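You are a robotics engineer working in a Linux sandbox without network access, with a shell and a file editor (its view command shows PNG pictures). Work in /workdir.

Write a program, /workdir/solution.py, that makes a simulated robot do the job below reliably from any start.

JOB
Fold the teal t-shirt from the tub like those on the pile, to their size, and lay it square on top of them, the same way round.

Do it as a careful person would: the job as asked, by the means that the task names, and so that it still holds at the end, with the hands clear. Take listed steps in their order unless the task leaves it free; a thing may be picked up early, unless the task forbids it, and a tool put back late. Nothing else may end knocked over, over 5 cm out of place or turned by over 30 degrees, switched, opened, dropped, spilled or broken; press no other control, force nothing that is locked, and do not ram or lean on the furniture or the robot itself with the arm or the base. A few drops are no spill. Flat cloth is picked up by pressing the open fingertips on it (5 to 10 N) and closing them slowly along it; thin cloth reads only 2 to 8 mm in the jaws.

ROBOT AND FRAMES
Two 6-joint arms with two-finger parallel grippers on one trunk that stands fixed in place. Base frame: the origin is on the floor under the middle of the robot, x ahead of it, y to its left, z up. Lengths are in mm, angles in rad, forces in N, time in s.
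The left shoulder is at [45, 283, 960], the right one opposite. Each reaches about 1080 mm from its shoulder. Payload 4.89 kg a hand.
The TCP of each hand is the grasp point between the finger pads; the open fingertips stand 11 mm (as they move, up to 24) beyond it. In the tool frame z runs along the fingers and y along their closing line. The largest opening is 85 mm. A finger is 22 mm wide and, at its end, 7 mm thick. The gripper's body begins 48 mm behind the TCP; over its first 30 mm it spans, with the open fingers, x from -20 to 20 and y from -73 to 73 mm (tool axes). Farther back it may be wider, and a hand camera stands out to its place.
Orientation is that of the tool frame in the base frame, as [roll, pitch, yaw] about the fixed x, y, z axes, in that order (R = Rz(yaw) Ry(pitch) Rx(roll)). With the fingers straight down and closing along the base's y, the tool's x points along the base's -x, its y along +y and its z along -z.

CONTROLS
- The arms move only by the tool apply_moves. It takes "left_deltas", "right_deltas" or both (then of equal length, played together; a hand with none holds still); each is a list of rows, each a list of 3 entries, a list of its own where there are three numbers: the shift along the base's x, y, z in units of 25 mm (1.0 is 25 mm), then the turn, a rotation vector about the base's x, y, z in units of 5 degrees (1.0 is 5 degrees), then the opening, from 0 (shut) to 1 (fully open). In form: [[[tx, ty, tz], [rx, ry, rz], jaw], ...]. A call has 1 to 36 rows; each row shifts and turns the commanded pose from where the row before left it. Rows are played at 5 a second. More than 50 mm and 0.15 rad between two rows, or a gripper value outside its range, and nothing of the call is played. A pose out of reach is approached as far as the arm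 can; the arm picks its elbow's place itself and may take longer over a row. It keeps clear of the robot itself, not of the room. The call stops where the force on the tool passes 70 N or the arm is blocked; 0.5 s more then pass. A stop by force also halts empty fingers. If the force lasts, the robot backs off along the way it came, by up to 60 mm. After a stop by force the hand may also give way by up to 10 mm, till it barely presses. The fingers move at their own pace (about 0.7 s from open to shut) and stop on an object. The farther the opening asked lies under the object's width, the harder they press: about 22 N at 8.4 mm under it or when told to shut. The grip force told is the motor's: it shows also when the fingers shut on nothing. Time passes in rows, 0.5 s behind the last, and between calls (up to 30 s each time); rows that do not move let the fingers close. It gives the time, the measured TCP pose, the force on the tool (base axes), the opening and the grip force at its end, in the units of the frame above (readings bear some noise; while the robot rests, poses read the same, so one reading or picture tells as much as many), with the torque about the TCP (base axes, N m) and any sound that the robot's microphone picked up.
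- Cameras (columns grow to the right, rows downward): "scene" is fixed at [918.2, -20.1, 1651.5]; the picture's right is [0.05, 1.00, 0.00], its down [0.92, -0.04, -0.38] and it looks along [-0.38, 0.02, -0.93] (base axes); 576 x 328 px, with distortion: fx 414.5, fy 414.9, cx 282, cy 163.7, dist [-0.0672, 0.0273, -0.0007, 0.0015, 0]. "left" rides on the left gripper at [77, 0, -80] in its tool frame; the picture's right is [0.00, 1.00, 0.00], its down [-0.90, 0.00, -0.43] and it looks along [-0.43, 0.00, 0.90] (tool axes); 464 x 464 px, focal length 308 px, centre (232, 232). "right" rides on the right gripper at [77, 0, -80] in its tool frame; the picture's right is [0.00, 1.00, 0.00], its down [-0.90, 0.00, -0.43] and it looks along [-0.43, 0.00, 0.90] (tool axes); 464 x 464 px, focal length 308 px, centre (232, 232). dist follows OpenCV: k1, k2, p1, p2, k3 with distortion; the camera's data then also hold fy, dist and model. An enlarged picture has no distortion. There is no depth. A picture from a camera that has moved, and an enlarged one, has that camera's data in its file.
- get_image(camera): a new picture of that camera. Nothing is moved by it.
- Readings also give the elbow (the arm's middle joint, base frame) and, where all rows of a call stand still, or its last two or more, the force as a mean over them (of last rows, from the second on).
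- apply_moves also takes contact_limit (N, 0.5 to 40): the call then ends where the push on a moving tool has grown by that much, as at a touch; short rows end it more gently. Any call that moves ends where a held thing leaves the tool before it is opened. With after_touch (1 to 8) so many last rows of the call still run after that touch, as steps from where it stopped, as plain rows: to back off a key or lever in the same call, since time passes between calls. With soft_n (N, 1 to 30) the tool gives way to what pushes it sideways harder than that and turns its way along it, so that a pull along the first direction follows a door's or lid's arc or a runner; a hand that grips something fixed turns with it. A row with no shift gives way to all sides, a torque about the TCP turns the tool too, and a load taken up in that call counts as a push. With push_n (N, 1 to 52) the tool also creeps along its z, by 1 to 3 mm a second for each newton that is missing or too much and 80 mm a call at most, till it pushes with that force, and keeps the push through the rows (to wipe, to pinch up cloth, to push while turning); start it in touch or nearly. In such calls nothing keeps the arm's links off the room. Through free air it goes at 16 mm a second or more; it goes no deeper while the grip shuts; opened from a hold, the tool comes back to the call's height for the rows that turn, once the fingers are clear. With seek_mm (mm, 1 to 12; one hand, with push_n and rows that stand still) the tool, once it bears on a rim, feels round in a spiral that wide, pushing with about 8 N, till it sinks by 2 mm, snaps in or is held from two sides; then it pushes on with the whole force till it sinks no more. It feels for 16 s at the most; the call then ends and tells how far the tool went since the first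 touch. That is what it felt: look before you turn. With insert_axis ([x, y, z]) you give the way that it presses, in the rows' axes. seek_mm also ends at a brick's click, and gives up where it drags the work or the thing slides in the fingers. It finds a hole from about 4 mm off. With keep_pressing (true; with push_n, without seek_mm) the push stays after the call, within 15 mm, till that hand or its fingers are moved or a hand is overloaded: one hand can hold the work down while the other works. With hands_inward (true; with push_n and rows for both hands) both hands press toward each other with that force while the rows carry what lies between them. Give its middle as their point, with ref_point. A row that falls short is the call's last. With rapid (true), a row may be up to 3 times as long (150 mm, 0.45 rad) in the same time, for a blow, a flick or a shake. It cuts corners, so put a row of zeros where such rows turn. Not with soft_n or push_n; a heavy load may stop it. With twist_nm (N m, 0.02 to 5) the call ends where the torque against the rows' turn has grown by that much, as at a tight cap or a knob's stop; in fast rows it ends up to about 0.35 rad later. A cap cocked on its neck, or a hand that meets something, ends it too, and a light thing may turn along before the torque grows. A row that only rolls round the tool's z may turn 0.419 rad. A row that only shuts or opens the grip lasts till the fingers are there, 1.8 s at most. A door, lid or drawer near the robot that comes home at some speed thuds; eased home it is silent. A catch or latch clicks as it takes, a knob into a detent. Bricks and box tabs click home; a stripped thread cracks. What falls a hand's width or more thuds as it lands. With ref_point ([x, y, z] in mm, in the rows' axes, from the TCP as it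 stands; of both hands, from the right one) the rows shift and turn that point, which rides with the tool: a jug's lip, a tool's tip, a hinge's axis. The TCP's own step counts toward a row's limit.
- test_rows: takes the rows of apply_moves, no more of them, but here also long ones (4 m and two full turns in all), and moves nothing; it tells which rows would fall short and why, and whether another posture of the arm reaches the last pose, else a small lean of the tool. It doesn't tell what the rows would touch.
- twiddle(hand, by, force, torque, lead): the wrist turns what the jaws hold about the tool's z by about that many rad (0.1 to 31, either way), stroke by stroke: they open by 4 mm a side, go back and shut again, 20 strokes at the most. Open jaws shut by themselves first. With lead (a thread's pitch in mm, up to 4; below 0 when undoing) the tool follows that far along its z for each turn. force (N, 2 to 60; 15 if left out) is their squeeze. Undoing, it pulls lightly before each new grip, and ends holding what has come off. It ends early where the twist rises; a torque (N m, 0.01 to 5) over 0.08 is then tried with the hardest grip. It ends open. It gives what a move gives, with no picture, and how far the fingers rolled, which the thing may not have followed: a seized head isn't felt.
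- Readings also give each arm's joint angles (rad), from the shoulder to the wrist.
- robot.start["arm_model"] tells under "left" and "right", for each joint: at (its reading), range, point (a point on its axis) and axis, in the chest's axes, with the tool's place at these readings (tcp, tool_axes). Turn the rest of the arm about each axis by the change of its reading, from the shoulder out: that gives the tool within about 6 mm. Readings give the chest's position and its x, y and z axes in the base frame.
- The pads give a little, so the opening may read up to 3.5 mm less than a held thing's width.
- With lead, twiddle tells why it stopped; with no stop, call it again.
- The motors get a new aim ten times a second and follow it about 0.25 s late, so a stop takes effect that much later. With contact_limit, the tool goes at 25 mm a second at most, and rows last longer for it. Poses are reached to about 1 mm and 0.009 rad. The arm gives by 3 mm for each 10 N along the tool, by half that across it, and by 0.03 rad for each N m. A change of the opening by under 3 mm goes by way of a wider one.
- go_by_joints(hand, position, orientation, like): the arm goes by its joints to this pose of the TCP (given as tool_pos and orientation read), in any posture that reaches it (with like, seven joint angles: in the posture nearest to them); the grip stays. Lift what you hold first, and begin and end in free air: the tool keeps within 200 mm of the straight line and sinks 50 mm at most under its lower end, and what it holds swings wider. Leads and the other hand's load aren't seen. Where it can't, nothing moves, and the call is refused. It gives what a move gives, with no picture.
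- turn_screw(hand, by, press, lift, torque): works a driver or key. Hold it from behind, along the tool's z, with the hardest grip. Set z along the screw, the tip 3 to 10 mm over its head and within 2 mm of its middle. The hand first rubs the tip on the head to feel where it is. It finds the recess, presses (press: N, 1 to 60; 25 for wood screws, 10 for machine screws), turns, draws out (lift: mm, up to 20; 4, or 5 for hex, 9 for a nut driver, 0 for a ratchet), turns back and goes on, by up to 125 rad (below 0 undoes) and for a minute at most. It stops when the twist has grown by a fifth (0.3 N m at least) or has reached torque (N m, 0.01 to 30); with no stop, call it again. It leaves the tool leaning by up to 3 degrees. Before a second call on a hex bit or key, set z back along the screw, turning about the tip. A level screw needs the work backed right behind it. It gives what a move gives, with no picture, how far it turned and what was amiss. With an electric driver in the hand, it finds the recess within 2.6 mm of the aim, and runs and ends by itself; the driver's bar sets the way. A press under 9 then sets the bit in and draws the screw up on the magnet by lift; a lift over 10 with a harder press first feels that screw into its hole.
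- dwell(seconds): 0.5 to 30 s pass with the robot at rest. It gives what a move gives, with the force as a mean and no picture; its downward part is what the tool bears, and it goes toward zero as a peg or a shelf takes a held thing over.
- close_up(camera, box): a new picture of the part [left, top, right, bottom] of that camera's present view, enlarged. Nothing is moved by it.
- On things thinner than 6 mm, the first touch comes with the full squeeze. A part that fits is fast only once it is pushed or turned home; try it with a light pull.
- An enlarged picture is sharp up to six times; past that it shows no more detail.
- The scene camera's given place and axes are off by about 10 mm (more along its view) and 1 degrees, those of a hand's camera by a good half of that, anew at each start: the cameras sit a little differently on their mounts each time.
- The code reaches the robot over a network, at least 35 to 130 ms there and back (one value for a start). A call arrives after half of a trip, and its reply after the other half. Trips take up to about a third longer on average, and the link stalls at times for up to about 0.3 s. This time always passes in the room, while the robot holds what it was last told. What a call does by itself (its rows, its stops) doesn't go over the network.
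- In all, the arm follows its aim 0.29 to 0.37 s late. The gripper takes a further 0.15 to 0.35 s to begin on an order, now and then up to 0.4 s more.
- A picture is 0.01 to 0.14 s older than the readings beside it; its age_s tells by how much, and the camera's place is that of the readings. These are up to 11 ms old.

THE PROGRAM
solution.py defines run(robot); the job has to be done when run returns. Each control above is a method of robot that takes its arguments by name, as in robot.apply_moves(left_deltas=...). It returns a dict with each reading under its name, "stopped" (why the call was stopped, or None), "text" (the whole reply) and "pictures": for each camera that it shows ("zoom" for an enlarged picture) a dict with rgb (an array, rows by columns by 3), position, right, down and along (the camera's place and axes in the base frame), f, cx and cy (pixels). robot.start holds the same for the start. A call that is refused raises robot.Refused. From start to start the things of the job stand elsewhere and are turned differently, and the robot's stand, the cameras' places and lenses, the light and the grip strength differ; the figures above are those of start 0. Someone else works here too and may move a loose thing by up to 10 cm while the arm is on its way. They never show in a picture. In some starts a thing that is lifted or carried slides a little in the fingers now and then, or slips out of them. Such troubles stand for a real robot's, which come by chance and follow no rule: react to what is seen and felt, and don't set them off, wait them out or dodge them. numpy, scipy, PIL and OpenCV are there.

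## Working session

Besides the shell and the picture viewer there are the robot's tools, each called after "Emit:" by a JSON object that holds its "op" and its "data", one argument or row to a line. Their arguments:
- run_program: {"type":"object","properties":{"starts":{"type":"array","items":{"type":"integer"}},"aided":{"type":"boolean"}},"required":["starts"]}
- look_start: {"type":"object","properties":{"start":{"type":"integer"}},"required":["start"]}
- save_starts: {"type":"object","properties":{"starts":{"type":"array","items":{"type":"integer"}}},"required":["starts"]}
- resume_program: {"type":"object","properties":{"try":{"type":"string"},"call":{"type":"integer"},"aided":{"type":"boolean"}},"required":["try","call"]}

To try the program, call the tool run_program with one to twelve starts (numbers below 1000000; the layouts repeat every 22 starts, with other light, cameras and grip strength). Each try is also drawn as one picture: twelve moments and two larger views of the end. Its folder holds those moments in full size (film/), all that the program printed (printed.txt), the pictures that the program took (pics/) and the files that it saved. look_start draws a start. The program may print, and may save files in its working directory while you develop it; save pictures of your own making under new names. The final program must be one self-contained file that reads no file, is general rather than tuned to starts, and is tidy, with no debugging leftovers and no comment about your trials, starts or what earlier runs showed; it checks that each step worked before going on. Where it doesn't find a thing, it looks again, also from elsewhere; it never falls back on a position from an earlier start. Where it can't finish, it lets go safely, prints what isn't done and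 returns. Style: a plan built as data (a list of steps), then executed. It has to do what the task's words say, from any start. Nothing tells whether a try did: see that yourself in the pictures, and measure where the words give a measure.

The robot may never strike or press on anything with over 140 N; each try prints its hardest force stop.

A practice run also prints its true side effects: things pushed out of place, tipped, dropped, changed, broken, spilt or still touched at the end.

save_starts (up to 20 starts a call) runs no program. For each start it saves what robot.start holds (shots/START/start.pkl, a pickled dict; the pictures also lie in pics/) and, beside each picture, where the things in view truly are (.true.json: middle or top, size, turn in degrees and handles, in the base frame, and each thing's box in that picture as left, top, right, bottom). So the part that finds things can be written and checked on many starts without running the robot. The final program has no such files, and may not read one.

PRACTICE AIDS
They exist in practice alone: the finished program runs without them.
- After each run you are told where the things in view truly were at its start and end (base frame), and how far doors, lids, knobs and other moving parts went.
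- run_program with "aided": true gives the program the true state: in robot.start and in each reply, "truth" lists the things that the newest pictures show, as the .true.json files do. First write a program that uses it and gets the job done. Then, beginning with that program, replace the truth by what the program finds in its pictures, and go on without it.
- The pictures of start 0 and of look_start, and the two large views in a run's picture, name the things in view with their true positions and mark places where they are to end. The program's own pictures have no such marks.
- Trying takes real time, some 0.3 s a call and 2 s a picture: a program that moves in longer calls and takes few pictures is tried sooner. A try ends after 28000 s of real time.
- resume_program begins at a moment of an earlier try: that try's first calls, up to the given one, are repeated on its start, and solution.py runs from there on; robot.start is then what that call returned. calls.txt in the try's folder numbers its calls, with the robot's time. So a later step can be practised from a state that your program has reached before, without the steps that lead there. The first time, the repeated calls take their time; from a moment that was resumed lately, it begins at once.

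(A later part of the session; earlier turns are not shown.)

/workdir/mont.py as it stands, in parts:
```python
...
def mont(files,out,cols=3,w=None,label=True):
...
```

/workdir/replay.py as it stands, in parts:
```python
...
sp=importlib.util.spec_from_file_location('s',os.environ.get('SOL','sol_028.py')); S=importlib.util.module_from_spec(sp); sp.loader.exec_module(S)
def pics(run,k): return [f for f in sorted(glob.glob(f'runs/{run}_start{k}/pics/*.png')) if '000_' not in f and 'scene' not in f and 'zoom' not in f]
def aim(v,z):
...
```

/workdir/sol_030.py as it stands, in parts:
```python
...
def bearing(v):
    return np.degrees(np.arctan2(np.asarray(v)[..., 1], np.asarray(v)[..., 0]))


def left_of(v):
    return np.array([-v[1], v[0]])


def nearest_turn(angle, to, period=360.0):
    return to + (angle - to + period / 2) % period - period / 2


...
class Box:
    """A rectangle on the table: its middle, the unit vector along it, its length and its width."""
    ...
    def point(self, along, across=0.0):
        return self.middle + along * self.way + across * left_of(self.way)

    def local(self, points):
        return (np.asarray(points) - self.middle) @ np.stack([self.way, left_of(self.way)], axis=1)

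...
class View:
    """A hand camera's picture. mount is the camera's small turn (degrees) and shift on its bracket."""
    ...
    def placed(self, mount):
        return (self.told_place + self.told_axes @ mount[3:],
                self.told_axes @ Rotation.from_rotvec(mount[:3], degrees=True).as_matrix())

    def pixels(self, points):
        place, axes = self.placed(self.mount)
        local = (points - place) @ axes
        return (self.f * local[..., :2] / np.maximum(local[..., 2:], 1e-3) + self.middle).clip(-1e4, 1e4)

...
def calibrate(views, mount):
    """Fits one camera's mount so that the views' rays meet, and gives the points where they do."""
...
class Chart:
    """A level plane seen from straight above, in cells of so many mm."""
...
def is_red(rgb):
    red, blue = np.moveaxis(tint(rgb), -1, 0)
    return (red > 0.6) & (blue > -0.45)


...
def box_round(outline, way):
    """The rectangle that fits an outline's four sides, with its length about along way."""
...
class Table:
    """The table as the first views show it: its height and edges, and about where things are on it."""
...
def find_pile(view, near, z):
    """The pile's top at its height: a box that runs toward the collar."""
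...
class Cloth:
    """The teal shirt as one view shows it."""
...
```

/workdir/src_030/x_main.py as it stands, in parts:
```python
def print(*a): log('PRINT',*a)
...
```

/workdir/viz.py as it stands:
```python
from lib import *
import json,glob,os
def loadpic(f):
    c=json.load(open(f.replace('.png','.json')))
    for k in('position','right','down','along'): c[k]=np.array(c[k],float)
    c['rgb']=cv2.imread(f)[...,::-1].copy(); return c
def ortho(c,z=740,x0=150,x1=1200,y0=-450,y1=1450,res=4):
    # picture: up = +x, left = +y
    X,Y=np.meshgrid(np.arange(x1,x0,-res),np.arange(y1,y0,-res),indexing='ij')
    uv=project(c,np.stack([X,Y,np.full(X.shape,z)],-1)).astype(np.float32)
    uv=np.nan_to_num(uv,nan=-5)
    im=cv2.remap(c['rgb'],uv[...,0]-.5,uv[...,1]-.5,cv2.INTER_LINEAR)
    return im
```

```bash
cd /workdir; sed -n 420,850p solution.py
```

```text
def warmth(rgb):
    return -np.diff(tint(rgb), axis=-1)[..., 0]


def box_round(outline, way):
    """The rectangle that fits an outline's four sides, with its length about along way."""
    turn = nearest_turn(cv2.minAreaRect(outline.astype(np.float32))[2], bearing(way), 90)
    box = Box(outline.mean(axis=0), heading(turn))
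    for _ in range(3):
        local = box.local(outline)
        low, high = np.percentile(local, [3, 97], axis=0)
        local -= (low + high) / 2
        half, places, slopes, weights = (high - low) / 2, np.zeros((2, 2)), [], []
        for axis in (0, 1):
            for k, sign in enumerate((-1, 1)):
                side = local[(sign * local[:, axis] > half[axis] / 2) & (abs(local[:, 1 - axis]) < 0.8 * half[1 - axis])]
                if len(side) < 5:
                    raise Unseen("an outline has no four sides")
                run, rise = side[:, 1 - axis], side[:, axis]
                fit = np.polyfit(run, rise, 1)
                places[axis, k] = np.median(rise)
                slopes.append(fit[0] * (1 if axis else -1))
                weights.append(np.ptp(run) ** 3 / (np.var(rise - np.polyval(fit, run)) + 4))
        turn += np.degrees(np.arctan(np.average(slopes, weights=weights)))
        box = Box(box.point(*((low + high) / 2 + places.mean(axis=1))), heading(turn), *(places[:, 1] - places[:, 0]))
    return box


class Table:
    """The table as the first views show it: its height and edges, and about where things are on it."""

    def __init__(self, views, points):
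        heights = np.arange(400.0, 1000.0)
        self.z = heights[np.exp(-((points[:, 2:] - heights) / 4) ** 2).sum(axis=0).argmax()]
        self.chart = chart = Chart((100, -600), (1300, 1600), self.z, 5)
        drawn = [chart.draw(v) for v in views]
        seen = np.sum([sees for _, sees in drawn], axis=0)
        colours = np.concatenate([rgb[sees] for rgb, sees in drawn])
        warm = warmth(colours[~is_red(colours)])
        self.wood = np.median(warm[warm > (np.percentile(warm, 10) + np.percentile(warm, 90)) / 2])

        def share(test):
            return np.sum([test(rgb) & sees for rgb, sees in drawn], axis=0) / np.maximum(seen, 1)

        self.bare = share(self.is_wood) > 0.49
        top = largest(opened(self.bare | (share(is_red) > 0.5), 4))
        if chart.area(top) < 3e5:
            raise Unseen("the table was not found")
        x, y = np.where(top[..., None], chart.xy, np.nan).transpose(2, 0, 1)
        columns, rows = top.sum(axis=0) > 40, top.sum(axis=1) > 40
        self.low = np.array([np.median(np.nanmin(x[:, columns], axis=0)), np.percentile(np.nanmin(y[rows], axis=1), 30)])
        self.high = np.array([np.percentile(np.nanmax(x[:, columns], axis=0), 70), np.median(np.nanmax(y[rows], axis=1))])
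        on = self.holds(chart.xy, 5)
        teal, red = on & (share(is_teal) > 0.5), on & (share(is_red) > 0.5)
        pale = on & (share(self.is_pale) > 0.5)
        blobs = {"shirt": largest(opened(teal, 1)), "pile": largest(opened(red, 1)), "tub": largest(opened(pale, 9))}
        for name, blob in blobs.items():
            if chart.area(blob) < 8000:
                raise Unseen(f"the {name} was not found")
        self.places = {name: chart.xy[blob].mean(axis=0) for name, blob in blobs.items()}
        movable = cv2.dilate((blobs["shirt"] | blobs["tub"]).astype(np.uint8), disc(14)) > 0
        self.taken = opened(on & (seen > 0) & ~self.bare & ~movable, 2)

    def is_wood(self, rgb):
        return (warmth(rgb) > self.wood - 0.26) & ~is_red(rgb)

    def is_pale(self, rgb):
        return (warmth(rgb) <= self.wood - 0.26) & (warmth(rgb) > self.wood - 0.72) & ~is_teal(rgb)

    def holds(self, xy, margin=0.0):
        return ((xy > self.low + margin) & (xy < self.high - margin)).all(axis=-1)


def find_tub(table, view, near, way):
    """The tub's rim, from a view above it, with its length as nearly along way as may be."""
    chart = Chart(near - 320, near + 320, table.z + TUB_HEIGHT, 2)
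    rgb, sees = chart.draw(view)
    eye = view.placed(view.mount)[0]
    behind = eye[:2] + (chart.xy - eye[:2]) * (eye[2] - table.z) / (eye[2] - chart.z)
    rim = largest(opened(table.is_pale(rgb) & sees & table.holds(behind, 10), 10))
    if chart.area(rim) < 20000:
        raise Unseen("the tub was not found")
    tub = box_round(chart.outline(rim), way)
    if tub.width > tub.length:
        tub = Box(tub.middle, heading(nearest_turn(bearing(tub.way) + 90, bearing(way), 180)), tub.width, tub.length)
    return tub


def teal_near(view, xy, z, reach):
    rgb, sees = Chart(xy - reach, xy + reach, z, 5).draw(view)
    return (is_teal(rgb) & sees).sum() > 3


def find_pile(view, near, z):
    """The pile's top at its height: a box that runs toward the collar."""
    chart = Chart(near - 300, near + 300, z, 1.5)
    rgb, sees = chart.draw(view)
    top = hull_of(largest(closed(opened(closed(is_red(rgb), 3) & sees, 1), 16)))
    printed = chart.xy[ndimage.binary_erosion(top, iterations=6) & (tint(rgb)[..., 0] < 0.4)]
    if chart.area(top) < 20000 or len(printed) < 50:
        raise Unseen("the pile was not found")
    return box_round(chart.outline(top), chart.xy[top].mean(axis=0) - printed.mean(axis=0))


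BODY_WIDTH, BODY_LENGTH = 345.0, 474.0      # a flat t-shirt, at the hem and from the hem to the collar
SHOULDER_LENGTH = 454.0                     # from the hem to a shoulder
SLEEVE_REACH = 88.0                         # how far a cuff stands out beyond the body
WAIST, CHEST = (40, 200), (200, 410)        # stretches of its sides, from the hem


class Cloth:
    """The teal shirt as one view shows it."""

    def __init__(self, view, near, z):
        self.chart = chart = Chart(near - 480, near + 480, z, 2)
        rgb, sees = chart.draw(view)
        teal = opened(is_teal(rgb) & sees, 1)
        self.mask = largest(closed(teal, 4))
        self.area = chart.area(self.mask)
        if self.area < 6000:
            raise Unseen("the shirt was not found")
        self.outline = chart.outline(self.mask)
        self.points = chart.xy[::2, ::2][self.mask[::2, ::2]]
        self.middle = self.points.mean(axis=0)
        white = rgb[..., [0, 2]].min(axis=-1) > 0.95 * np.median(rgb[teal & self.mask, 1])
        self.printed = chart.xy[white & ~teal & closed(self.mask, 22)]
        self.red = is_red(rgb) & sees

    def inside(self, margin):
        return self.chart.xy[ndimage.distance_transform_edt(self.mask) * self.chart.cell > margin]

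    def tip(self, end, depth=30.0):
        """Where to pinch the tip of the cloth at a point of its outline, and the yaw to do it with."""
        distance = np.linalg.norm(self.points - end, axis=1)
        return self.points[distance < depth].mean(axis=0), bearing(self.points[distance < 2 * depth].mean(axis=0) - end)

    def bulk(self, end):
        """How much cloth lies round a point of the outline: little at a sharp tip."""
        return (np.linalg.norm(self.points - end, axis=1) < 60).sum()

    def end_toward(self, way):
        return self.outline[np.argmax(self.outline @ way)]

    def end_of(self, line, inset):
        """The point of a line that lies so far inside the outline, where the line leaves the cloth."""
        along, across = line.local(self.points).T
        on = along[abs(across) < 7]
        if len(on) < 20:
            raise Trouble("the shirt does not lie as expected")
        return line.point(on.max() + 2 - inset)

    def pile_under(self, top, pile):
        """Where a pile of known size lies under this cloth, whose box is top, by what shows of it."""
        whole = box_round(self.chart.outline(largest(closed(self.mask | self.red, 2))), top.way)
        spare = np.array([whole.length - pile.length, whole.width - pile.width]).clip(0) / 2
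        return Box(whole.point(*(spare * (top.local(whole.middle) / 2).clip(-1, 1))), whole.way, pile.length, pile.width)


def line_through(points, way):
    """The line that fits points, running about along way, and how far they stray from it."""
    if len(points) < 10:
        raise Trouble("an edge of the shirt was not found")
    dx, dy, x, y = cv2.fitLine(points.astype(np.float32), cv2.DIST_HUBER, 3, 0.01, 0.01).ravel()
    line = Box((x, y), np.array([dx, dy]) * np.sign(way @ (dx, dy)))
    return line, np.percentile(abs(line.local(points)[:, 1]), 92)


def lower_body(cloth, way):
    """How well the cloth's end behind way fills a hem's width, and the frame of that end."""
    along, across = Box(cloth.middle, way).local(cloth.points).T
    hem = np.percentile(along, 0.7) - 2
    lower = along < hem + 190
    right, left = np.percentile(across[lower], [0.7, 99.3]) + [-2, 2]
    misfit = max(0, abs((left - right) / BODY_WIDTH - 0.96) - 0.07)
    frame = Box(Box(cloth.middle, way).point(hem, (left + right) / 2), way, along.max() + 2 - hem, left - right)
    return lower.sum() * 16 / (190 * (left - right)) - misfit, frame


class Body:
    """The shirt, found by its square lower end. frame starts at the hem and runs to the collar;
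    a side is 1 for the frame's left and -1 for its right."""

    def __init__(self, cloth, ways=heading(np.arange(0, 360, 3))):
        self.fill, self.frame = max((lower_body(cloth, way) for way in ways), key=lambda found: found[0])
        self.cloth = cloth
        self.along, self.across = self.frame.local(cloth.outline).T

    def corner(self, side):
        return self.cloth.outline[np.argmax(np.where(self.along < 130, side * self.across - self.along, -np.inf))]

    def cuff(self, side):
        upper = self.along > self.frame.length / 2
        return self.cloth.outline[np.argmax(np.where(upper, side * self.across + 0.3 * self.along, -np.inf))]

    def sleeve(self, side):
        """How far a cuff stands out beyond the body."""
        return side * self.frame.local(self.cuff(side))[1] - self.frame.width / 2

    def edge(self, side, stretch=WAIST):
        picked = (self.along > stretch[0]) & (self.along < stretch[1]) & (side * self.across > 0)
        return line_through(self.cloth.outline[picked], self.frame.way)

    def bluntness(self, side):
        """How far a corner of the hem falls short of a square one."""
        return np.linalg.norm(self.corner(side) - self.frame.point(0, side * self.frame.width / 2))

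    def is_square(self):
        """Whether the lower body lies open, with straight sides and both of its corners."""
        return (self.fill > 0.96 and self.frame.length > 290 and self.frame.width > 300
                and all(self.bluntness(side) < 48 and self.edge(side)[1] < 7 for side in (1, -1)))

    def is_known(self):
        """Whether the outline is near enough to a shirt's to tell its corners and cuffs."""
        return self.is_square() or (self.fill > 0.9 and self.frame.length > 290 and self.frame.width > 280
                                    and all(self.bluntness(side) < 60 and self.sleeve(side) > -15 for side in (1, -1)))

    def shoulder(self, side):
        """How far from the hem a shoulder lies."""
        return self.along[abs(self.across - side * 100) < 6].max()

    def pleat(self):
        """How much of the shirt's length is gathered up."""
        return SHOULDER_LENGTH - min(self.shoulder(side) for side in (1, -1))

    def is_open(self):
        """Whether all of the shirt lies open, sleeves and yoke too, but for a pleat across the chest."""
        sleeves = sorted(self.sleeve(side) for side in (1, -1))
        return self.is_square() and self.frame.length > 400 and sleeves[0] > 30 and sleeves[1] > 60

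    def face_up(self):
        """Whether the print is up. A yoke that has fallen over the body shows the other face,
        and a pleat may hide most of the print."""
        shown = len(self.cloth.printed)
        if self.is_square() and self.frame.length < 350 and shown < 12:
            return True
        return shown > (300 if self.fill > 0.96 and self.frame.length > 400 else 700)

    def centre_line(self):
        """The line from the middle of the hem, between the sides and, as far as they allow, toward the collar."""
        hem = (self.corner(1) + self.corner(-1)) / 2
        sides = bearing(sum(self.edge(side, (40, 240))[0].way for side in (1, -1)))
        collar = self.across[self.along > self.frame.length - 24]
        toward = bearing(self.frame.point(self.frame.length, (collar.min() + collar.max()) / 2) - hem)
        return Box(hem, heading(sides + 0.7 * np.clip(nearest_turn(toward - sides, 0), -4, 4)))


# ---------------------------------------------------------------- routes

def carried(spots, stations):
    """Takes the hands along as one. A station: their middle, their turn so far, their height, their lean."""
    middle = np.mean([p[:2] for p in spots.values()], axis=0)
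    return {h: [pose(Box(xy, heading(turn)).point(*(p[:2] - middle)), z, p[3] + turn, lean) for xy, turn, z, lean in stations]
            for h, p in spots.items()}


def joined(*routes):
    return {h: [p for route in routes for p in np.atleast_2d(route[h])] for h in routes[0]}


def hung_and_laid(spots, z, end, way, depth):
    """Lifts an edge till the cloth hangs so deep, and lays the cloth out along way and toward
    the robot, so that the middle between the hands comes down at end."""
    middle = (spots[LEFT][:2] + spots[RIGHT][:2]) / 2
    turn = nearest_turn(bearing(way) - 90 - bearing(spots[LEFT] - spots[RIGHT]), 0)
    start = end - (depth + 20) * way
    return carried(spots, [(middle, 0, z + 0.7 * depth, (0, 0)), ((middle + start) / 2, turn / 2, z + depth + 35, (0, 0)),
                           (start, turn, z + depth + 25, (0, 0)), (end - (depth / 2 + 25) * way, turn, z + depth / 2 + 10, -15 * way),
                           (end - 35 * way, turn, z + 40, -28 * way), (end, turn, z + 17, -30 * way)])


# Stations of a turn: how far on and how high, as shares of the flap, and how much of the lean.
ROUND_ARC = ((0.4, 0.62, 0.35), (1, 0.82, 0), (1.55, 0.62, -0.55), (2, 0, -1))
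HIGH_ARC = ((0.7, 1.05, 0.3), (1.6, 1.45, -0.2), (2.1, 0.9, -0.8), (2.1, 0, -1))    # flips a short, stiff flap


def turned_over(spot, way, radius, z, drop, lean=28, arc=ROUND_ARC):
    """Takes held cloth along way over a crease that lies radius ahead."""
    return [pose(spot[:2] + way * radius * share, z + max(drop, radius * height), spot[3], way * lean * tilt)
            for share, height, tilt in arc]


def steered(box, goal):
    """The places of a box that is pushed by one side to a goal, in bends no tighter than it can follow."""
    shares, chord = np.linspace(0, 1, 9), goal.middle - box.middle
    ahead = bearing(box.way) + 90 * np.sign(box.local(goal.middle)[1])
    turn = nearest_turn(bearing(goal.way) - bearing(box.way), 0)
    most = max(0, np.degrees(np.linalg.norm(chord) / 200) - abs(turn)) / 6
    turns = shares * turn + 6 * shares * (1 - shares) * np.clip(nearest_turn(bearing(chord) - ahead - turn / 2, 0), -most, most)
    places = np.cumsum([(0, 0), *heading(ahead + (turns[1:] + turns[:-1]) / 2)], axis=0) * np.linalg.norm(chord) / 8
    places += shares[:, None] * (chord - places[-1])
    return [Box(box.middle + place, heading(bearing(box.way) + turn), box.length, box.width) for place, turn in zip(places, turns)]


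def misfit(box, goal):
    """How far a box lies from a goal, and by how many degrees it is turned."""
    return np.array([np.linalg.norm(box.middle - goal.middle), abs(nearest_turn(bearing(box.way) - bearing(goal.way), 0))])


def nearest_pose(path, now):
    return np.argmin([np.linalg.norm((p - now)[:2]) for p in path])


# ---------------------------------------------------------------- the job

SURVEY = [((620, 0), -90), ((620, 650), -90), ((560, 400), 0), ((620, 300), 90), ((620, 1000), 90)]
SURVEY_LEVEL, SURVEY_HEIGHT = 750.0, 650.0
SEARCH = np.array([(270, 250), (520, 250), (270, 620), (520, 620), (270, 980)])     # from the table's near right corner
WORK_BEARING = -5.0         # the shirt is laid along this line, which both arms can follow
NEAR, FAR = 1, -1           # the sides of a shirt whose collar points left
OPEN_TIPS = 13.0            # how far the open fingertips stand behind the shut ones
CUFF_TAKE_UP = 31.0         # how far the pinch and the bend of a fold draw its crease inward
CUFF_SLANT = 0.1            # a cuff is carried a little toward the hem, to take the shoulder along
HEM_TAPER = 8.0             # the hem is folded deeper than the chest, so that it stays hidden
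FOLD_INSET = 22.0           # the folded shirt is taken so far from its fold
IN_PLACE = (32.0, 15.0)     # mm and degrees by which a thing that is put back may be off
SQUARE = (20.0, 9.0)        # the same for the shirt on the pile
PACKET_BULGE = (34.0, 34.0)         # how much longer and wider than the pile's flat top the folded shirt may be
TOP_BULGE = (42.0, 37.0)            # the same on the pile, where its edges droop
STRICT_TIME = 620.0         # s for which these limits hold as they stand
BY_A_SIDE = {"depth": 455, "shift": -20, "lead": 30}        # manners of spreading the shirt
BY_THE_TIPS = {"depth": 380}
BY_GUESS = {"depth": 455, "shift": 65}


class Job:
    def __init__(self, robot):
        self.robot, self.arms = robot, Arms(robot)
        self.mounts = {LEFT: np.zeros(6), RIGHT: np.zeros(6)}
        self.z = SURVEY_LEVEL
        self.standby = {LEFT: pose((450, 420), 1100, 0), RIGHT: pose((430, min(self.arms.at(RIGHT)[1], -330)), 1100, 0)}
        self.holding = set()
        self.tub_home = self.pile_home = None
        self.pile_away = self.stacked = False
        self.surveys = 0

    def go(self, paths, pace=CARRY, **options):
        stopped = self.arms.move(paths, pace, **options)
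        if stopped and "contact_limit" not in options:
            raise Trouble(stopped)
        for hand in self.holding:
            if self.arms.width(hand) < 0.9:
                raise Trouble(f"the {hand} hand lost the cloth")
        return stopped

    def demand(self, complaint, *faults):
        """Each fault is a share of what is allowed. A little more is allowed as time runs short."""
        if max(faults) > 1 + max(0, self.arms.now["t"] - STRICT_TIME) / 1000:
            raise Trouble(complaint)

    # ------------------------------------------------------------ looking

    def look(self, xy, z, height, yaw=None, hand=LEFT):
        """Takes a picture from above a point. The right hand stands aside for the left one."""
        paths = {hand: [look_pose(hand, xy, z, height, bearing(outward(hand, xy)) if yaw is None else yaw)]}
        if hand == LEFT:
            paths[RIGHT] = [self.standby[RIGHT]]
        self.go(paths, BRISK, jaw={hand: 1.0})
        self.view = View(self.robot.get_image(camera=hand)["pictures"][hand], self.mounts[hand])
        return self.view

    def seek(self, near, find, off_centre):
        """Looks for a thing where it should be and then all over the table. Found far off the
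        middle of the view, it is looked at once more from right above."""
        for place in [near, *(self.table.low + SEARCH)]:
            try:
                found = find(place)
                return find(found.middle) if np.linalg.norm(found.middle - place) > off_centre else found
            except Unseen as unseen:
                complaint = str(unseen)
        raise Trouble(complaint)

    def see_shirt(self, near=None, thickness=4.0, height=620.0, yaw=WORK_BEARING):
        z = self.table.z + thickness
        self.cloth = self.seek(self.work.point(-60) if near is None else near,
                               lambda xy: Cloth(self.look(xy, z, height, yaw), xy, z), height / 4)
        self.shirt_place = self.cloth.middle
        return self.cloth

    def survey(self):
        """Finds the table and the things on it, and how the hands' cameras sit on their mounts."""
        arms, aside = self.arms, 50 * bool(self.surveys) * heading(110 * self.surveys)
        self.surveys += 1
        self.go({RIGHT: [self.standby[RIGHT]], LEFT: [pose(arms.at(LEFT), 1180, 0)]}, BRISK, jaw={LEFT: 1, RIGHT: 1})
        views = [self.look(xy + aside, SURVEY_LEVEL, SURVEY_HEIGHT, yaw) for xy, yaw in SURVEY]
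        table = Table(views, calibrate(views, self.mounts[LEFT]))
        self.work = Box((max(table.low[0] + 270, 520, 520 + 0.2 * table.low[1]), table.low[1] + 275), heading(WORK_BEARING))
        self.standby = {LEFT: pose((450, table.low[1] + 600), table.z + 350, 0),
                        RIGHT: pose((430, table.low[1] - 260), table.z + 340, 30)}
        near = table.places["pile"]
        close = [self.look(near, table.z + 40, 400, bearing(outward(LEFT, near)) + turn) for turn in (75, -75)]
        points = calibrate(views + close, self.mounts[LEFT])
        self.table = table = Table(views, points)
        above = points[(np.linalg.norm(points[:, :2] - near, axis=1) < 90) & (points[:, 2] > table.z + 5), 2]
        if len(above) < 8:
            raise Unseen("the pile's height was not found")
        self.pile_z = np.median(above)
        self.pile = find_pile(close[-1], near, self.pile_z)
        self.tub, self.shirt_place = Box(table.places["tub"], heading(0)), table.places["shirt"]
        arms.floor, arms.wall, arms.blocks["pile"] = table.z, table.high[0], (self.pile, self.pile_z)
        between = (self.shirt_place + self.tub.middle) / 2
        others = [self.look(between, table.z, 450, yaw, RIGHT) for yaw in (100, -10)]
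        calibrate(views + others, self.mounts[RIGHT])

    def feel_table(self):
        """Touches a bare spot, since the hands and the cameras differ a little about heights."""
        table = self.table
        bare = table.chart.xy[ndimage.binary_erosion(table.bare, disc(22)) & table.holds(table.chart.xy, 110)]
        xy = bare[np.argmin(np.linalg.norm(bare - self.work.point(0, 200), axis=1))]
        spot = pose(xy, table.z - OPEN_TIPS, bearing(outward(LEFT, xy)))
        self.go({LEFT: [raised(spot, 200), raised(spot, 45)], RIGHT: [self.standby[RIGHT]]}, BRISK, jaw={LEFT: 1.0})
        touched = self.go({LEFT: [raised(spot, -20)]}, GENTLE, exact=True, contact_limit=3)
        felt = self.arms.at(LEFT)[2] + OPEN_TIPS
        self.go({LEFT: [raised(spot, 170)]}, BRISK)
        if not touched or abs(felt - table.z) > 19:
            raise Trouble("the table was not felt where it was seen")
        self.z = self.arms.floor = felt
        self.pile_top = felt + self.pile_z - table.z + 5

    # ------------------------------------------------------------ the tub

    def see_tub(self):
        """Finds the tub. Its far side may not show against the wall, so a size once seen is kept."""
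        z = self.table.z + TUB_HEIGHT
        tub = self.seek(self.tub.middle, lambda xy: find_tub(self.table, self.look(xy, z, 420), xy, self.tub.way), 55)
        whole = self.tub_home or tub
        hidden = np.sign(left_of(tub.way)[0]) * (whole.width - tub.width) / 2
        self.tub = Box(tub.point(0, hidden), tub.way, whole.length, whole.width)
        self.arms.blocks["tub"] = self.tub, self.z + TUB_HEIGHT

    def slide_tub(self, routes):
```

```bash
cd /workdir; sed -n 850,1130p solution.py
```

```text
    def slide_tub(self, routes):
        """Takes the tub by a long wall and slides it along the handiest route of middles and bearings;
        gives how far it ends from there."""
        arms, tub, options = self.arms, self.tub, []
        for route in routes:
            boxes = [tub] + [Box(middle, heading(turn), tub.length, tub.width) for middle, turn in route]
            turns = np.unwrap([bearing(box.way) for box in boxes], period=360)
            yaw = wrist_yaw(LEFT, route[0][0], (turns[0] + turns[-1]) / 2, 180) - (turns[0] + turns[-1]) / 2
            for along, across in product((0, -45, 45), (tub.width / 2 - 3, 3 - tub.width / 2)):
                path = [pose(box.point(along, across), self.z + TUB_HEIGHT - 44, yaw + turn) for box, turn in zip(boxes, turns)]
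                stretch = Posture(LEFT, path).stretch
                spare = min(0.97 - stretch.max(), stretch.min() - 0.24, 0.02)
                crowded = teal_near(self.view, path[0][:2], self.table.z + 20, 45)
                cost = crowded - spare + abs(along) * 1e-4 + abs(turns[-1] - turns[0]) * 1e-5 + path[-1][0] * 1e-5
                options.append((cost, path, boxes))
        _, path, boxes = min(options, key=lambda option: option[0])
        del arms.blocks["tub"]
        self.go({LEFT: [raised(path[0], 120), raised(path[0], 55)]}, BRISK, jaw={LEFT: 0.55})
        if self.go({LEFT: path[:1]}, GENTLE, exact=True, contact_limit=8) or arms.set_jaws({LEFT: 0}) or arms.width(LEFT) < 1:
            raise Trouble("the tub's wall is not between the fingers")
        self.tub_home = self.tub_home or tub
        arms.move({LEFT: path[1:]}, 40, exact=True)
        self.tub = boxes[nearest_pose(path, arms.at(LEFT))]
        self.go({LEFT: [raised(arms.at(LEFT), 100)]}, release={LEFT: 0.4})
        self.see_tub()
        return misfit(self.tub, boxes[-1])

    def park_tub(self):
        """Slides the tub to the back of the table, short of the things that lie there."""
        self.see_tub()
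        table, tub = self.table, self.tub_home or self.tub
        x = min(table.high[0] - tub.width / 2 - 25, 910 + tub.width / 2)
        beside = table.chart.xy[table.taken & (table.chart.xy[..., 0] > x - tub.width / 2 - 20)][:, 1]
        y = min([table.low[1] + 750, *beside[beside > table.low[1] + 450]]) - tub.length / 2 - 16
        self.tub_bend = np.array([tub.middle[0] + 80, y - 50])
        routes = [[(self.tub_bend, turn / 2), ((x - 60, y), turn), ((x, y), turn)] for turn in (-90, 90)]
        if any(self.slide_tub(routes) > (60, 25)):
            raise Trouble("the tub did not slide along")

    def return_tub(self):
        if self.tub_home is None:
            return
        self.see_tub()
        tub, home = self.tub, self.tub_home
        route = [(home.middle, bearing(home.way))]
        if misfit(tub, home)[0] > 250:
            route[:0] = [(tub.middle - (60, 0), bearing(tub.way)), (self.tub_bend, bearing(tub.way) / 2)]
        if any(self.slide_tub([route]) > IN_PLACE):
            raise Trouble("the tub is not back in its place")

    # ------------------------------------------------------------ the pile

    def see_pile(self):
        """Finds the pile, and the box of the shirt if that lies on it."""
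        if self.stacked:
            cloth = self.see_shirt(self.pile.middle, self.pile_z - self.table.z + 12, 430, None)
            self.top = box_round(cloth.outline, self.pile.way)
            self.pile = cloth.pile_under(self.top, self.pile)
        else:
            self.pile = self.seek(self.pile.middle, lambda xy: find_pile(self.look(xy, self.pile_z, 430), xy, self.pile_z), 55)
        self.arms.blocks["pile"] = self.pile, self.pile_top

    def slide_pile(self, goal):
        """Pushes the pile to a goal with the open fingers, as upright as may be. Their tips stay just
        off the table, so that the lowest shirt cannot wedge under them."""
        arms, pile, options = self.arms, self.pile, []
        by_an_end = np.argmax(abs(pile.local(goal.middle))) == 0
        boxes = steered(*[Box(b.middle, left_of(b.way), b.width, b.length) if by_an_end else b for b in (pile, goal)])
        side = -np.sign(boxes[0].local(goal.middle)[1])
        top, gap = (self.pile_top - 1, 50) if self.stacked else (self.pile_top - 13, 32)
        leans, turn = np.radians(np.arange(3, -32, -3)), np.mean(np.unwrap([bearing(b.way) for b in boxes], period=360))
        for half in (-90, 90):
            yaw, path, cost = wrist_yaw(LEFT, (pile.middle + goal.middle) / 2, turn + half) - turn, [], 0.0
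            for box in boxes:
                arms.blocks["pile"] = box, top
                poses = [pose(box.point(0, side * (box.width / 2 + 8 + 40 * max(0, -np.sin(lean)))),
                              self.z + 2.5 - OPEN_TIPS * np.cos(lean) + 11 * abs(np.sin(lean)),
                              nearest_turn(bearing(box.way), turn) + yaw, -side * np.degrees(lean) * left_of(box.way)) for lean in leans]
                costs = arms.strain(arms.paired({LEFT: poses})) + abs(leans)
                path.append(poses[costs.argmin()])
                cost += costs.min() + abs(Posture(LEFT, path[-1]).twist[0]) / 1000
            options.append((cost, path))
        path = min(options, key=lambda option: option[0])[1]
        first, last = [np.r_[side * by * left_of(box.way), 0, 0, 0, 0] for box, by in ((boxes[0], gap), (boxes[-1], 32))]
        arms.blocks["pile"] = pile, top
        self.go({LEFT: [raised(path[0] + first, 190), raised(path[0] + first, 85)]}, BRISK, jaw={LEFT: 1.0})
        self.go({LEFT: [path[0] + first]}, GENTLE, exact=True, contact_limit=4)
        if arms.at(LEFT)[2] > path[0][2] + 5:
            raise Trouble("the fingers found no room beside the pile")
        self.pile_away = True
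        arms.move({LEFT: path}, GENTLE, exact=True)
        reached = boxes[nearest_pose(path, arms.at(LEFT))]
        self.pile = Box(reached.middle, heading(bearing(reached.way) - 90 * by_an_end), pile.length, pile.width)
        self.go({LEFT: [raised(arms.at(LEFT) + last, 4), raised(arms.at(LEFT) + last, 150)]}, exact=True)
        self.see_pile()

    def fetch_pile(self):
        """Brings the pile to where both hands reach it, beside the folded shirt."""
        self.see_pile()
        pile, outline = self.pile, self.cloth.outline
        self.pile_home = self.pile_home or pile
        x = max(self.table.low[0] + 150, 440)
        for y in np.arange(max(400, outline[:, 1].mean()), pile.middle[1] - 40, 10):
            square = 2 * (bearing(np.array([x, y]) - pile.middle) + 90) - bearing(pile.way)
            station = Box((x, y), heading(np.clip(-12, square - 20, square + 20)), pile.length, pile.width)
            if station.distance(outline).min() > 22:
                self.slide_pile(station)
                if misfit(self.pile, station)[0] > 60:
                    raise Trouble("the pile did not slide along")
                return

    def return_pile(self):
        if not self.pile_away:
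            return
        self.see_pile()
        if any(misfit(self.pile, self.pile_home) > IN_PLACE):
            self.slide_pile(self.pile_home)
        if any(misfit(self.pile, self.pile_home) > IN_PLACE):
            raise Trouble("the pile is not back in its place")
        self.pile_away = False

    # ------------------------------------------------------------ handling cloth

    def spot(self, xy, yaw, lean=(0.0, 0.0)):
        """A pose for the fingertips on the cloth, as near to xy as the table's edges and the tub allow."""
        places = np.r_[[xy], self.cloth.inside(10)]
        barred = ~self.table.holds(places, 14) | (self.tub.distance(places) < 56)
        return pose(places[np.argmin(np.linalg.norm(places - xy, axis=1) + 1e4 * barred)], self.z, yaw, lean)

    def pinch(self, routes, opening=0.5):
        """Pinches the cloth at the start of the handiest route and gives the rest of that route."""
        arms, route = self.arms, self.arms.plan(routes)
        middle = np.mean([path[0] for path in route.values()], axis=0)
        wide = {h: path[0] + np.r_[((path[0] - middle)[:2] / 2).clip(-35, 35), 140, 0, 0, 0] for h, path in route.items()}
        self.go({h: [wide[h], raised(path[0], 55)] for h, path in route.items()}, BRISK, jaw={h: opening for h in route})
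        empty = list(route)
        for attempt in range(3):
            above = {h: [route[h][0] - np.r_[9 * tool_turn(route[h][0]).apply(UP), 0, 0, 0]] for h in empty}
            self.go(above, exact=True, release={h: opening + 0.12 * attempt for h in empty if attempt})
            jaws = [arms.jaw[empty[0]]] + list(np.linspace(arms.jaw[empty[0]], 0, 5)) + [0]
            if arms.play({h: [STILL + [float(j)] for j in jaws] for h in empty}, push_n=7 + attempt):
                arms.set_jaws({h: 0 for h in empty})
            empty = [h for h in empty if arms.width(h) < 1.7]
            if not empty:
                self.holding |= set(route)
                return {h: path[1:] for h, path in route.items()}
        raise Trouble(f"the {empty[0]} hand pinched no cloth")

    def pinch_tips(self, ends):
        self.pinch([{h: [self.spot(*self.cloth.tip(end))] for h, end in ends.items()}])

    def let_go(self, away=(0.0, 0.0)):
        """Opens the hands and draws them off the cloth, first along it and then up."""
        aside = {h: self.arms.at(h) + np.r_[away, 6, 0, 0, 0] for h in HANDS if h in self.holding}
        self.holding.clear()
        self.go({h: [p, raised(p, 110)] for h, p in aside.items()}, release={h: 0.4 for h in aside})

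    def work_cloth(self, routes, away, pace):
        self.go(self.pinch(routes), pace)
        self.let_go(away)

    def trail(self):
        """Lets the shirt hang from the left hand and draws it out along the table; gives the line."""
        z = self.z
        start = np.array([max(self.table.low[0] + 230, 500), self.table.low[1] + 100])
        end = start + (110, 530)
        yaw = wrist_yaw(LEFT, end, bearing(end - start), 180)
        self.go({LEFT: [raised(self.arms.at(LEFT), 200), pose(start, z + 530, yaw),
                        pose(start + 0.95 * (end - start), z + 50, yaw), pose(end, z + 14, yaw)]})
        return start, end

    def spread(self, depth, shift=0.0, lead=0.0):
        """Lifts the shirt with both hands, pulls the held edge straight and lays the shirt out away
        from the robot, shifted to the left. A left hand that holds a cuff leads, being higher
        at first and further on at last, so that the body hangs square and the sleeve is drawn out."""
        arms, work, z = self.arms, self.work, self.z
        spots = {h: arms.at(h) for h in HANDS}
        span = np.linalg.norm((spots[LEFT] - spots[RIGHT])[:2]) - 38
        yaws = {h: nearest_turn(WORK_BEARING + 90, p[3].clip(-120, 120), 180) for h, p in spots.items()}

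        def hold(along, height, ahead=0.0, higher=0.0):
            return {h: pose(work.point(along + ahead * (h == LEFT), shift + s * span / 2 + max(0, span / 2 - 215)),
                            z + height + s * higher / 2, yaws[h], -s * (25 + height / 30) * left_of(work.way)) for h, s in SIDE.items()}

        last = min(215, depth - 210)
        first = last - depth - 25
        start = hold(first, depth + 25, 0, lead)
        turn = nearest_turn(WORK_BEARING + 90 - bearing(spots[LEFT] - spots[RIGHT]), 0)
        middle = (spots[LEFT] + spots[RIGHT])[:2] / 2
        lift = carried(spots, [((middle + work.point(first, shift)) / 2, turn / 2, z + 90 + depth / 2, (0, 0))])
        for h in HANDS:
            lift[h][0][3:] = (spots[h] + start[h])[3:] / 2
        self.go({h: [raised(spots[h], 150), lift[h][0], start[h]] for h in HANDS})
        reach = (min(520, span + 190) - span) / 2
        self.go({h: [arms.at(h) + np.r_[s * reach * left_of(work.way), 0, 0, 0, 0]] for h, s in SIDE.items()}, 12, contact_limit=3)
        span = np.linalg.norm((arms.at(LEFT) - arms.at(RIGHT))[:3]) - 14
        self.go(joined(hold(first + 20, depth + 5, 0, lead), hold(last - 30, 55, lead / 3), hold(last, 14, lead)))
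        self.let_go()

    def set_aside(self, hand):
        """Lowers the shirt from one hand onto the free part of the table."""
        now, self.shirt_place = self.arms.at(hand), self.work.point(85 + 45 * SIDE[hand], -100)
        yaw = wrist_yaw(hand, self.shirt_place, now[3], 180)
        self.go({h: [self.standby[h]] for h in HANDS if h != hand})
        self.go({hand: [raised(now, max(0, self.z + 380 - now[2])), pose(self.shirt_place, self.z + 420, yaw),
                        pose(self.shirt_place, self.z + 90, yaw)]})
        self.let_go()

    def withdraw(self, hands):
        arms = self.arms
        arms.set_jaws({h: max(0.5, arms.jaw[h]) for h in hands})
        arms.move({h: [raised(arms.at(h), max(0, self.z + 250 - arms.at(h)[2]))] for h in hands})

    def recover(self):
        """Sets down what the hands hold, lets go and lifts them clear."""
        with suppress(Trouble, self.robot.Refused):
            self.arms.rest()
            held = [h for h in HANDS if h in self.holding and self.arms.width(h) > 0.9][:1]
            self.holding = set(held)
            if held:
                self.withdraw([h for h in HANDS if h not in held])
                self.set_aside(*held)
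        self.holding.clear()
        with suppress(self.robot.Refused):
            self.withdraw(HANDS)

    # ------------------------------------------------------------ unfolding

    def make_room(self):
        """Before folding anew, takes the shirt away from the pile and puts the pile back."""
        if self.stacked or self.pile_away:
            cloth, pile = self.see_shirt(self.shirt_place, 25, 520, None), self.pile
            if pile.distance(cloth.points).min() < 40:
                inner = cloth.inside(20)
                beyond = (abs(pile.local(inner)) - (pile.length / 2, pile.width / 2)).max(axis=1)
                pick = np.argmin(np.linalg.norm(inner - self.work.middle, axis=1) - 20 * abs(beyond).clip(0, 45))
                self.pinch([{LEFT: [pose(inner[pick], self.pile_top + 8 if beyond[pick] < 40 else self.z, bearing(pile.way))]}])
                self.set_aside(LEFT)
            self.stacked = False
            self.return_pile()

    def shake_out(self):
        """Hangs the shirt by its lowest tip twice over and lays it out between the last two tips."""
        self.pinch_tips({LEFT: self.see_shirt(self.shirt_place, height=480).end_toward(heading(-150))})
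        start, end = self.trail()
        self.let_go()
        self.pinch_tips({LEFT: self.see_shirt((start + end) / 2).end_toward(start - end)})
        start, end = self.trail()
        near, z = end + unit(start - end) * 440, self.table.z + 4
        self.cloth = Cloth(self.look(near, z, 430, bearing(end - start), RIGHT), near, z)
        self.pinch_tips({RIGHT: self.cloth.end_toward(start - end)})
        self.spread(380)

    def lay_again(self, body):
        """Lays the shirt out again by the hem corner and the cuff of one side, face down if the arms
        allow. Where no sides can be told, it goes by the nearest tip and the corner farthest from it."""
        cloth, work = body.cloth, self.work
        if body.is_known():
            holds = [(body.corner(side), body.cuff(side), (body.sleeve(side) < 30) / 2, BY_A_SIDE) for side in (1, -1)]
            holds += [(body.cuff(side), body.cuff(-side), 1.6, BY_THE_TIPS) for side in (1, -1)]
        else:
            tip = cloth.end_toward(-work.way)
            far = max((cloth.end_toward(work.way / 2 + side * left_of(work.way)) for side in (1, -1)),
                      key=lambda end: np.linalg.norm(end - tip) - cloth.bulk(end) / 3)
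            manner = BY_THE_TIPS if np.linalg.norm(far - tip) > 440 else BY_GUESS
            holds = [(far, tip, 0, manner), (tip, far, 0, manner)]

        def cost(hold):
            right, left, drawback, _ = hold
            turn = abs(nearest_turn(WORK_BEARING + 90 - bearing(left - right), 0))
            keeps_face = left_of(left - right) @ (cloth.middle - right) > 0
            reach = np.linalg.norm(right - ARM_FOOT[RIGHT][:2])
            return 3 * (turn > 125 or reach > 1050) + (keeps_face == body.face_up()) + drawback + reach / 1e4

        right, left, _, manner = min(holds, key=cost)
        if np.linalg.norm(left - right) < 200:
            raise Trouble("the shirt lies in a heap")
        self.pinch_tips({RIGHT: right, LEFT: left})
        self.spread(**manner)

    def lay_open(self):
```

```bash
cd /workdir; sed -n 1130,1310p solution.py
```

```text
    def lay_open(self):
        """Gets the shirt to lie open and face down, with its collar to the left. A tuck that
        outlasts one more laying out, or a tangle that outlasts three, has to be shaken out."""
        misses = guesses = 0
        for tries_left in range(5, -1, -1):
            self.body = body = Body(self.see_shirt())
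            in_position = body.is_known() and not body.face_up() and body.frame.way[1] > 0.85
            if in_position and body.is_open():
                return
            misses, guesses = misses + in_position, guesses + (not body.is_known())
            if misses > 1 or guesses > 3 or not tries_left:
                raise Trouble("the shirt will not lie open")
            self.lay_again(body)

    def stroke(self, xy, by):
        """Presses the parted fingertips of the left hand on the cloth and slides it a little."""
        arms, spot = self.arms, self.spot(xy, bearing(by))
        spot = arms.plan([{LEFT: [spot, spot + np.r_[by, 0, 0, 0, 0]]}])[LEFT][0]
        self.go({LEFT: [raised(spot, 120), raised(spot, 55)]}, BRISK, jaw={LEFT: 0.6})
        self.go({LEFT: [raised(spot, 5)]}, exact=True)
        arms.play({LEFT: [STILL + [0.6]] * 5}, push_n=5)
        self.go({LEFT: [arms.at(LEFT) + np.r_[by, 0, 0, 0, 0]]}, 10, exact=True, push_n=5)
        self.go({LEFT: [raised(arms.at(LEFT), 90)]}, exact=True)

    def smooth(self):
        """Strokes the shoulders away from the hem for as long as that opens a pleat across the chest."""
        body, before = self.body, np.inf
        while body.is_open() and 10 < body.pleat() < before - 10:
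            for side in (FAR, NEAR):
                slack = SHOULDER_LENGTH - body.shoulder(side)
                if slack > 10:
                    self.stroke(body.frame.point(body.shoulder(side) - 42, side * 100), min(slack + 2, 50) * body.frame.way)
            before, body = body.pleat(), Body(self.see_shirt(), heading(bearing(body.frame.way) + np.arange(-21, 22, 3)))
        if not body.is_open() or body.face_up():
            raise Trouble("the shirt does not lie open and face down")
        self.demand("the shirt does not lie flat", body.pleat() / 28, (BODY_WIDTH - body.frame.width) / 32)
        self.body = body

    # ------------------------------------------------------------ folding

    def fold_in(self, side):
        """Turns a side of the shirt in toward its centre line, by the hem corner and the cuff.
        A sleeve that has rolled back is longer than it looks."""
        body, line = self.body, self.line
        inward = -side * left_of(line.way)
        (hem, _), (cuff, yaw) = body.cloth.tip(body.corner(side)), body.cloth.tip(body.cuff(side))
        spots = {RIGHT: self.spot(hem, bearing(inward), 30 * inward), LEFT: self.spot(cuff, yaw, 15 * inward)}
        hem_flap, cuff_flap = side * line.local([spots[RIGHT][:2], spots[LEFT][:2]])[:, 1] - self.width / 2
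        cuff_flap += max(0, SLEEVE_REACH - body.sleeve(side)) / 2
        turns = {RIGHT: turned_over(spots[RIGHT], inward, max(50, hem_flap + HEM_TAPER), self.z, 14, 50, HIGH_ARC),
                 LEFT: turned_over(spots[LEFT], inward - CUFF_SLANT * line.way, max(40, cuff_flap - CUFF_TAKE_UP), self.z, 18)}
        self.work_cloth([joined(spots, turns)], 40 * inward, 32)
        self.body = Body(self.see_shirt(thickness=6), [line.way])

    def fold_far_side(self):
        """Makes the first fold, and sets the centre line by where its crease has come to lie."""
        self.width = self.pile.width + 2
        self.line = line = self.body.centre_line()
        before = self.body.edge(NEAR)[0].middle
        self.fold_in(FAR)
        body = self.body
        drift = (body.edge(NEAR)[0].middle - before) @ left_of(line.way)
        middle = line.local(body.edge(FAR, CHEST)[0].middle)[1] + self.width / 2
        self.line = Box(line.point(0, np.clip(middle, drift - 15, drift + 15)), line.way)
        self.demand("the far side did not fold straight", body.edge(FAR, (WAIST[0], CHEST[1]))[1] / 22,
                    abs(body.frame.width - (BODY_WIDTH + self.width) / 2) / 60)

    def fold_near_side(self):
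        self.fold_in(NEAR)
        near, far = [self.body.edge(side, CHEST)[0] for side in (NEAR, FAR)]
        self.strip = strip = Box((near.middle + far.middle) / 2, near.way + far.way)
        strip.width = 2 * strip.local(near.middle)[1]
        self.demand("the near side did not fold straight", abs(strip.width - self.width) / 35,
                    (abs(strip.local(self.cloth.outline)[:, 1]).max() - self.width / 2) / 60)

    def fold_in_half(self):
        """Draws the strip taut by its hem, toward the right arm, and lays the hem on the shoulders."""
        cloth, strip, way = self.cloth, self.strip, self.strip.way
        along, across = strip.local(cloth.outline).T
        collar = strip.point(along.max())[1]
        pull = collar - max(self.table.low[1] + 265, min(collar - 70, 330)) + max(0, BODY_LENGTH - np.ptp(along))
        crease = along.min() + BODY_LENGTH - self.pile.length - 7
        hem = across[along < along.min() + 70]
        middle, apart, paths = (hem.max() + hem.min()) / 2, np.ptp(hem) - 48, []
        for grip in (apart / 2, -apart / 2):
            spot = self.spot(cloth.end_of(Box(strip.point(0, middle + grip), -way), 18), bearing(way) + 90)
            start = strip.local(spot[:2])[0]
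            drawn = pose(strip.point(start - pull, grip), self.z + 30, spot[3], 20 * way)
            paths.append([spot, drawn] + turned_over(drawn, way, crease - start, self.z, 26))
        self.work_cloth([dict(zip(hands, paths)) for hands in (HANDS, HANDS[::-1])], 30 * way, 36)
        self.packet = Box(strip.point(crease - pull + self.pile.length / 2), way)
        self.see_packet()

    def see_packet(self):
        self.packet = box_round(self.see_shirt(self.packet.middle, 14, 450).outline, self.packet.way)
        self.check_size(self.packet, PACKET_BULGE)

    def check_size(self, box, bulge):
        """The shirt, whose box is given, may fall short of the pile's size or bulge beyond it only so far."""
        size, outline = np.array([self.pile.length, self.pile.width]), self.cloth.outline
        self.demand("the folded shirt has not the pile's size and shape", *(size - (box.length, box.width)) / 27,
                    *(np.ptp(box.local(outline), axis=0) - size) / bulge, box.distance(outline).max() / 29)

    # ------------------------------------------------------------ stacking

    def stack(self):
        """Lifts the folded shirt by the corners of its fold and lays it on the pile, print up."""
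        self.see_packet()
        packet, pile = self.packet, self.pile
        grips = {h: Box(packet.point(0, -side * (packet.width / 2 - 26)), -packet.way) for h, side in SIDE.items()}
        spots = {h: self.spot(self.cloth.end_of(line, FOLD_INSET), bearing(packet.way) + 90) for h, line in grips.items()}
        end = pile.point(FOLD_INSET + 10 - packet.length / 2, -5)
        route = hung_and_laid(spots, self.pile_top + 4, end, -pile.way, packet.length - FOLD_INSET)
        self.work_cloth([joined(spots, route)], -30 * pile.way, 32)
        self.stacked, self.shirt_place = True, pile.middle
        self.see_pile()
        self.check_size(self.top, TOP_BULGE)
        self.demand("the shirt did not land square on the pile", *misfit(self.top, pile) / SQUARE)

    def check_stack(self):
        """The shirt must lie square on the pile, with its print up and toward the fold like the others'."""
        printed = self.cloth.printed
        if len(printed) < 600 or self.top.local(printed.mean(axis=0))[0] > 6:
            raise Trouble("the shirt does not lie the same way round as the others")
        self.check_size(self.top, TOP_BULGE)
        self.demand("the shirt does not lie square on the pile", *misfit(self.top, self.pile) / SQUARE)

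    def stand_back(self):
        self.go({h: [self.standby[h]] for h in HANDS}, BRISK)


# ---------------------------------------------------------------- the plan
# A step: what it does, how, and the step to go back to when it has not worked.

PLAN = [
    ("look over the table", Job.survey, Job.survey),
    ("feel the table", Job.feel_table, Job.survey),
    ("slide the tub aside", Job.park_tub, Job.park_tub),
    ("make room for the shirt", Job.make_room, Job.make_room),
    ("shake the shirt out", Job.shake_out, Job.make_room),
    ("lay the shirt out face down", Job.lay_open, Job.make_room),
    ("smooth the shirt", Job.smooth, Job.make_room),
    ("fold the far side in", Job.fold_far_side, Job.make_room),
    ("fold the near side in", Job.fold_near_side, Job.make_room),
    ("fold the shirt in half", Job.fold_in_half, Job.make_room),
    ("bring the pile within reach", Job.fetch_pile, Job.fetch_pile),
    ("lay the shirt on the pile", Job.stack, Job.make_room),
    ("slide the pile back with the shirt on it", Job.return_pile, Job.return_pile),
    ("have the shirt square on the pile", Job.check_stack, Job.make_room),
]
CLEARING_UP = [
    ("put the pile back", Job.return_pile, Job.return_pile),
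    ("put the tub back", Job.return_tub, Job.return_tub),
    ("take the hands clear", Job.stand_back, Job.stand_back),
]
LAST_REFOLD = 1200.0        # s after which the folding is not begun anew


def carry_out(job, steps, retries):
    """Runs the steps in order and gives the names of those that are not done."""
    actions, index = [action for _, action, _ in steps], 0
    while index < len(steps):
        name, action, fallback = steps[index]
        try:
            action(job)
            index += 1
        except Exception as trouble:
            print(f"Could not {name}: {trouble}")
            job.recover()
            if not retries or (fallback is Job.make_room and job.arms.now["t"] > LAST_REFOLD):
                break
            retries, index = retries - 1, actions.index(fallback)
    return [name for name, _, _ in steps[index:]]


def run(robot):
    job = Job(robot)
    undone = carry_out(job, PLAN, 10)
    for step in CLEARING_UP:
        undone += carry_out(job, [step], 2)
    print("Not done: " + "; ".join(undone) if undone else "The shirt lies folded on the pile.")
```

```bash
cd /workdir; cat > judge2.py <<'EOF'
"""shirt against the pile as it lay just before stacking: python3 judge2.py RUN starts..."""
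import sys,glob,cv2,numpy as np,importlib.util
from viz import loadpic; from mont import mont
sp=importlib.util.spec_from_file_location('s','sol_030.py'); S=importlib.util.module_from_spec(sp); sp.loader.exec_module(S)
run=sys.argv[1]; ims=[]
def pics(k): return [f for f in sorted(glob.glob(f'runs/{run}_start{k}/pics/*.png')) if '000_' not in f and 'scene' not in f and 'zoom' not in f]
def aim(v,z):
    p,a=v.placed(v.mount); r=a@np.array([0,(153-232)/308,1]); return (p+r*(z-p[2])/r[2])[:2]
def draw(v,B,z,boxes,text):
    g=np.arange(-150,150,1.0); xy=B.middle+(-g)[:,None,None]*B.way+(-g)[None,:,None]*S.left_of(B.way)
    px=v.pixels(np.dstack([xy,np.full(xy.shape[:2],z)])).astype(np.float32); im=cv2.remap(v.rgb,px,None,cv2.INTER_CUBIC)[...,::-1].copy()
    for b,col in boxes:
        q=B.local([b.point(s*b.length/2,t*b.width/2) for s,t in((1,1),(1,-1),(-1,-1),(-1,1))]); cv2.polylines(im,[np.round(150-q[:,::-1]).astype(np.int32)],True,col,1)
    cv2.putText(im,text,(3,14),0,.5,(0,255,255),1); return im
for k in sys.argv[2:]:
    F=pics(k); mount=np.zeros(6); V=[S.View(loadpic(f),mount) for f in F]
    o=9 if 'table was not felt' in open(f'runs/{run}_start{k}/printed.txt').read() else 0
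    pts=S.calibrate(V[o:o+7],mount); T=S.Table(V[o:o+5],pts); near=T.places['pile']
    pz=np.median(pts[(np.linalg.norm(pts[:,:2]-near,axis=1)<90)&(pts[:,2]>T.z+5),2])
    last=None
    for i,v in enumerate(V):
        if i<o+9 or 'left' not in F[i]: continue
        a=aim(v,pz); rgb,sees=S.Chart(a-40,a+40,pz,4).draw(v)
        if S.is_red(rgb).mean()>0.25: last=i
    pile=S.find_pile(V[last],aim(V[last],pz),pz); j=last+2
    c=S.Cloth(V[j],pile.middle,pz+12); top=S.box_round(c.outline,pile.way)
    print(k,f"table {T.z:.0f} pile z {pz:.0f} pile {pile.length:.0f}x{pile.width:.0f} top {top.length:.0f}x{top.width:.0f} off {np.round(pile.local(top.middle))} turn {S.nearest_turn(S.bearing(top.way)-S.bearing(pile.way),0):.1f}")
    true=S.Box(pile.middle,pile.way,244,215)
    ims+= [draw(V[last],pile,pz,[(true,(255,255,255))],k+' before'),draw(V[j],pile,pz+12,[(true,(255,255,255))],k+' after')]
mont(ims,'pics/m2.png',6)
EOF
python3 judge2.py 030 899185 369383 518016 941188 765300 42910 672443 360177 936799 75874 227257 164338
```

```text
899185 table 741 pile z 776 pile 227x203 top 230x214 off [-0. -3.] turn 0.3
369383 table 741 pile z 772 pile 228x204 top 238x218 off [ 1. -0.] turn 2.2
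518016 table 741 pile z 774 pile 228x203 top 231x208 off [10.  6.] turn 6.0
941188 table 738 pile z 772 pile 228x203 top 236x209 off [ 5. -6.] turn -1.6
765300 table 747 pile z 783 pile 226x202 top 225x195 off [-9. -5.] turn -2.0
42910 table 737 pile z 772 pile 228x203 top 238x204 off [ 2. -2.] turn -2.1
672443 table 743 pile z 776 pile 226x202 top 221x219 off [5. 3.] turn 2.2
360177 table 743 pile z 776 pile 226x202 top 231x202 off [ 2. -6.] turn 0.0
936799 table 740 pile z 774 pile 227x202 top 228x216 off [-1. -2.] turn 1.8
75874 table 740 pile z 771 pile 229x204 top 231x199 off [-1. -7.] turn -2.1
227257 table 739 pile z 772 pile 227x201 top 222x216 off [-3.  7.] turn 4.2
164338 table 740 pile z 773 pile 228x204 top 237x213 off [ 4. -4.] turn -1.0
```

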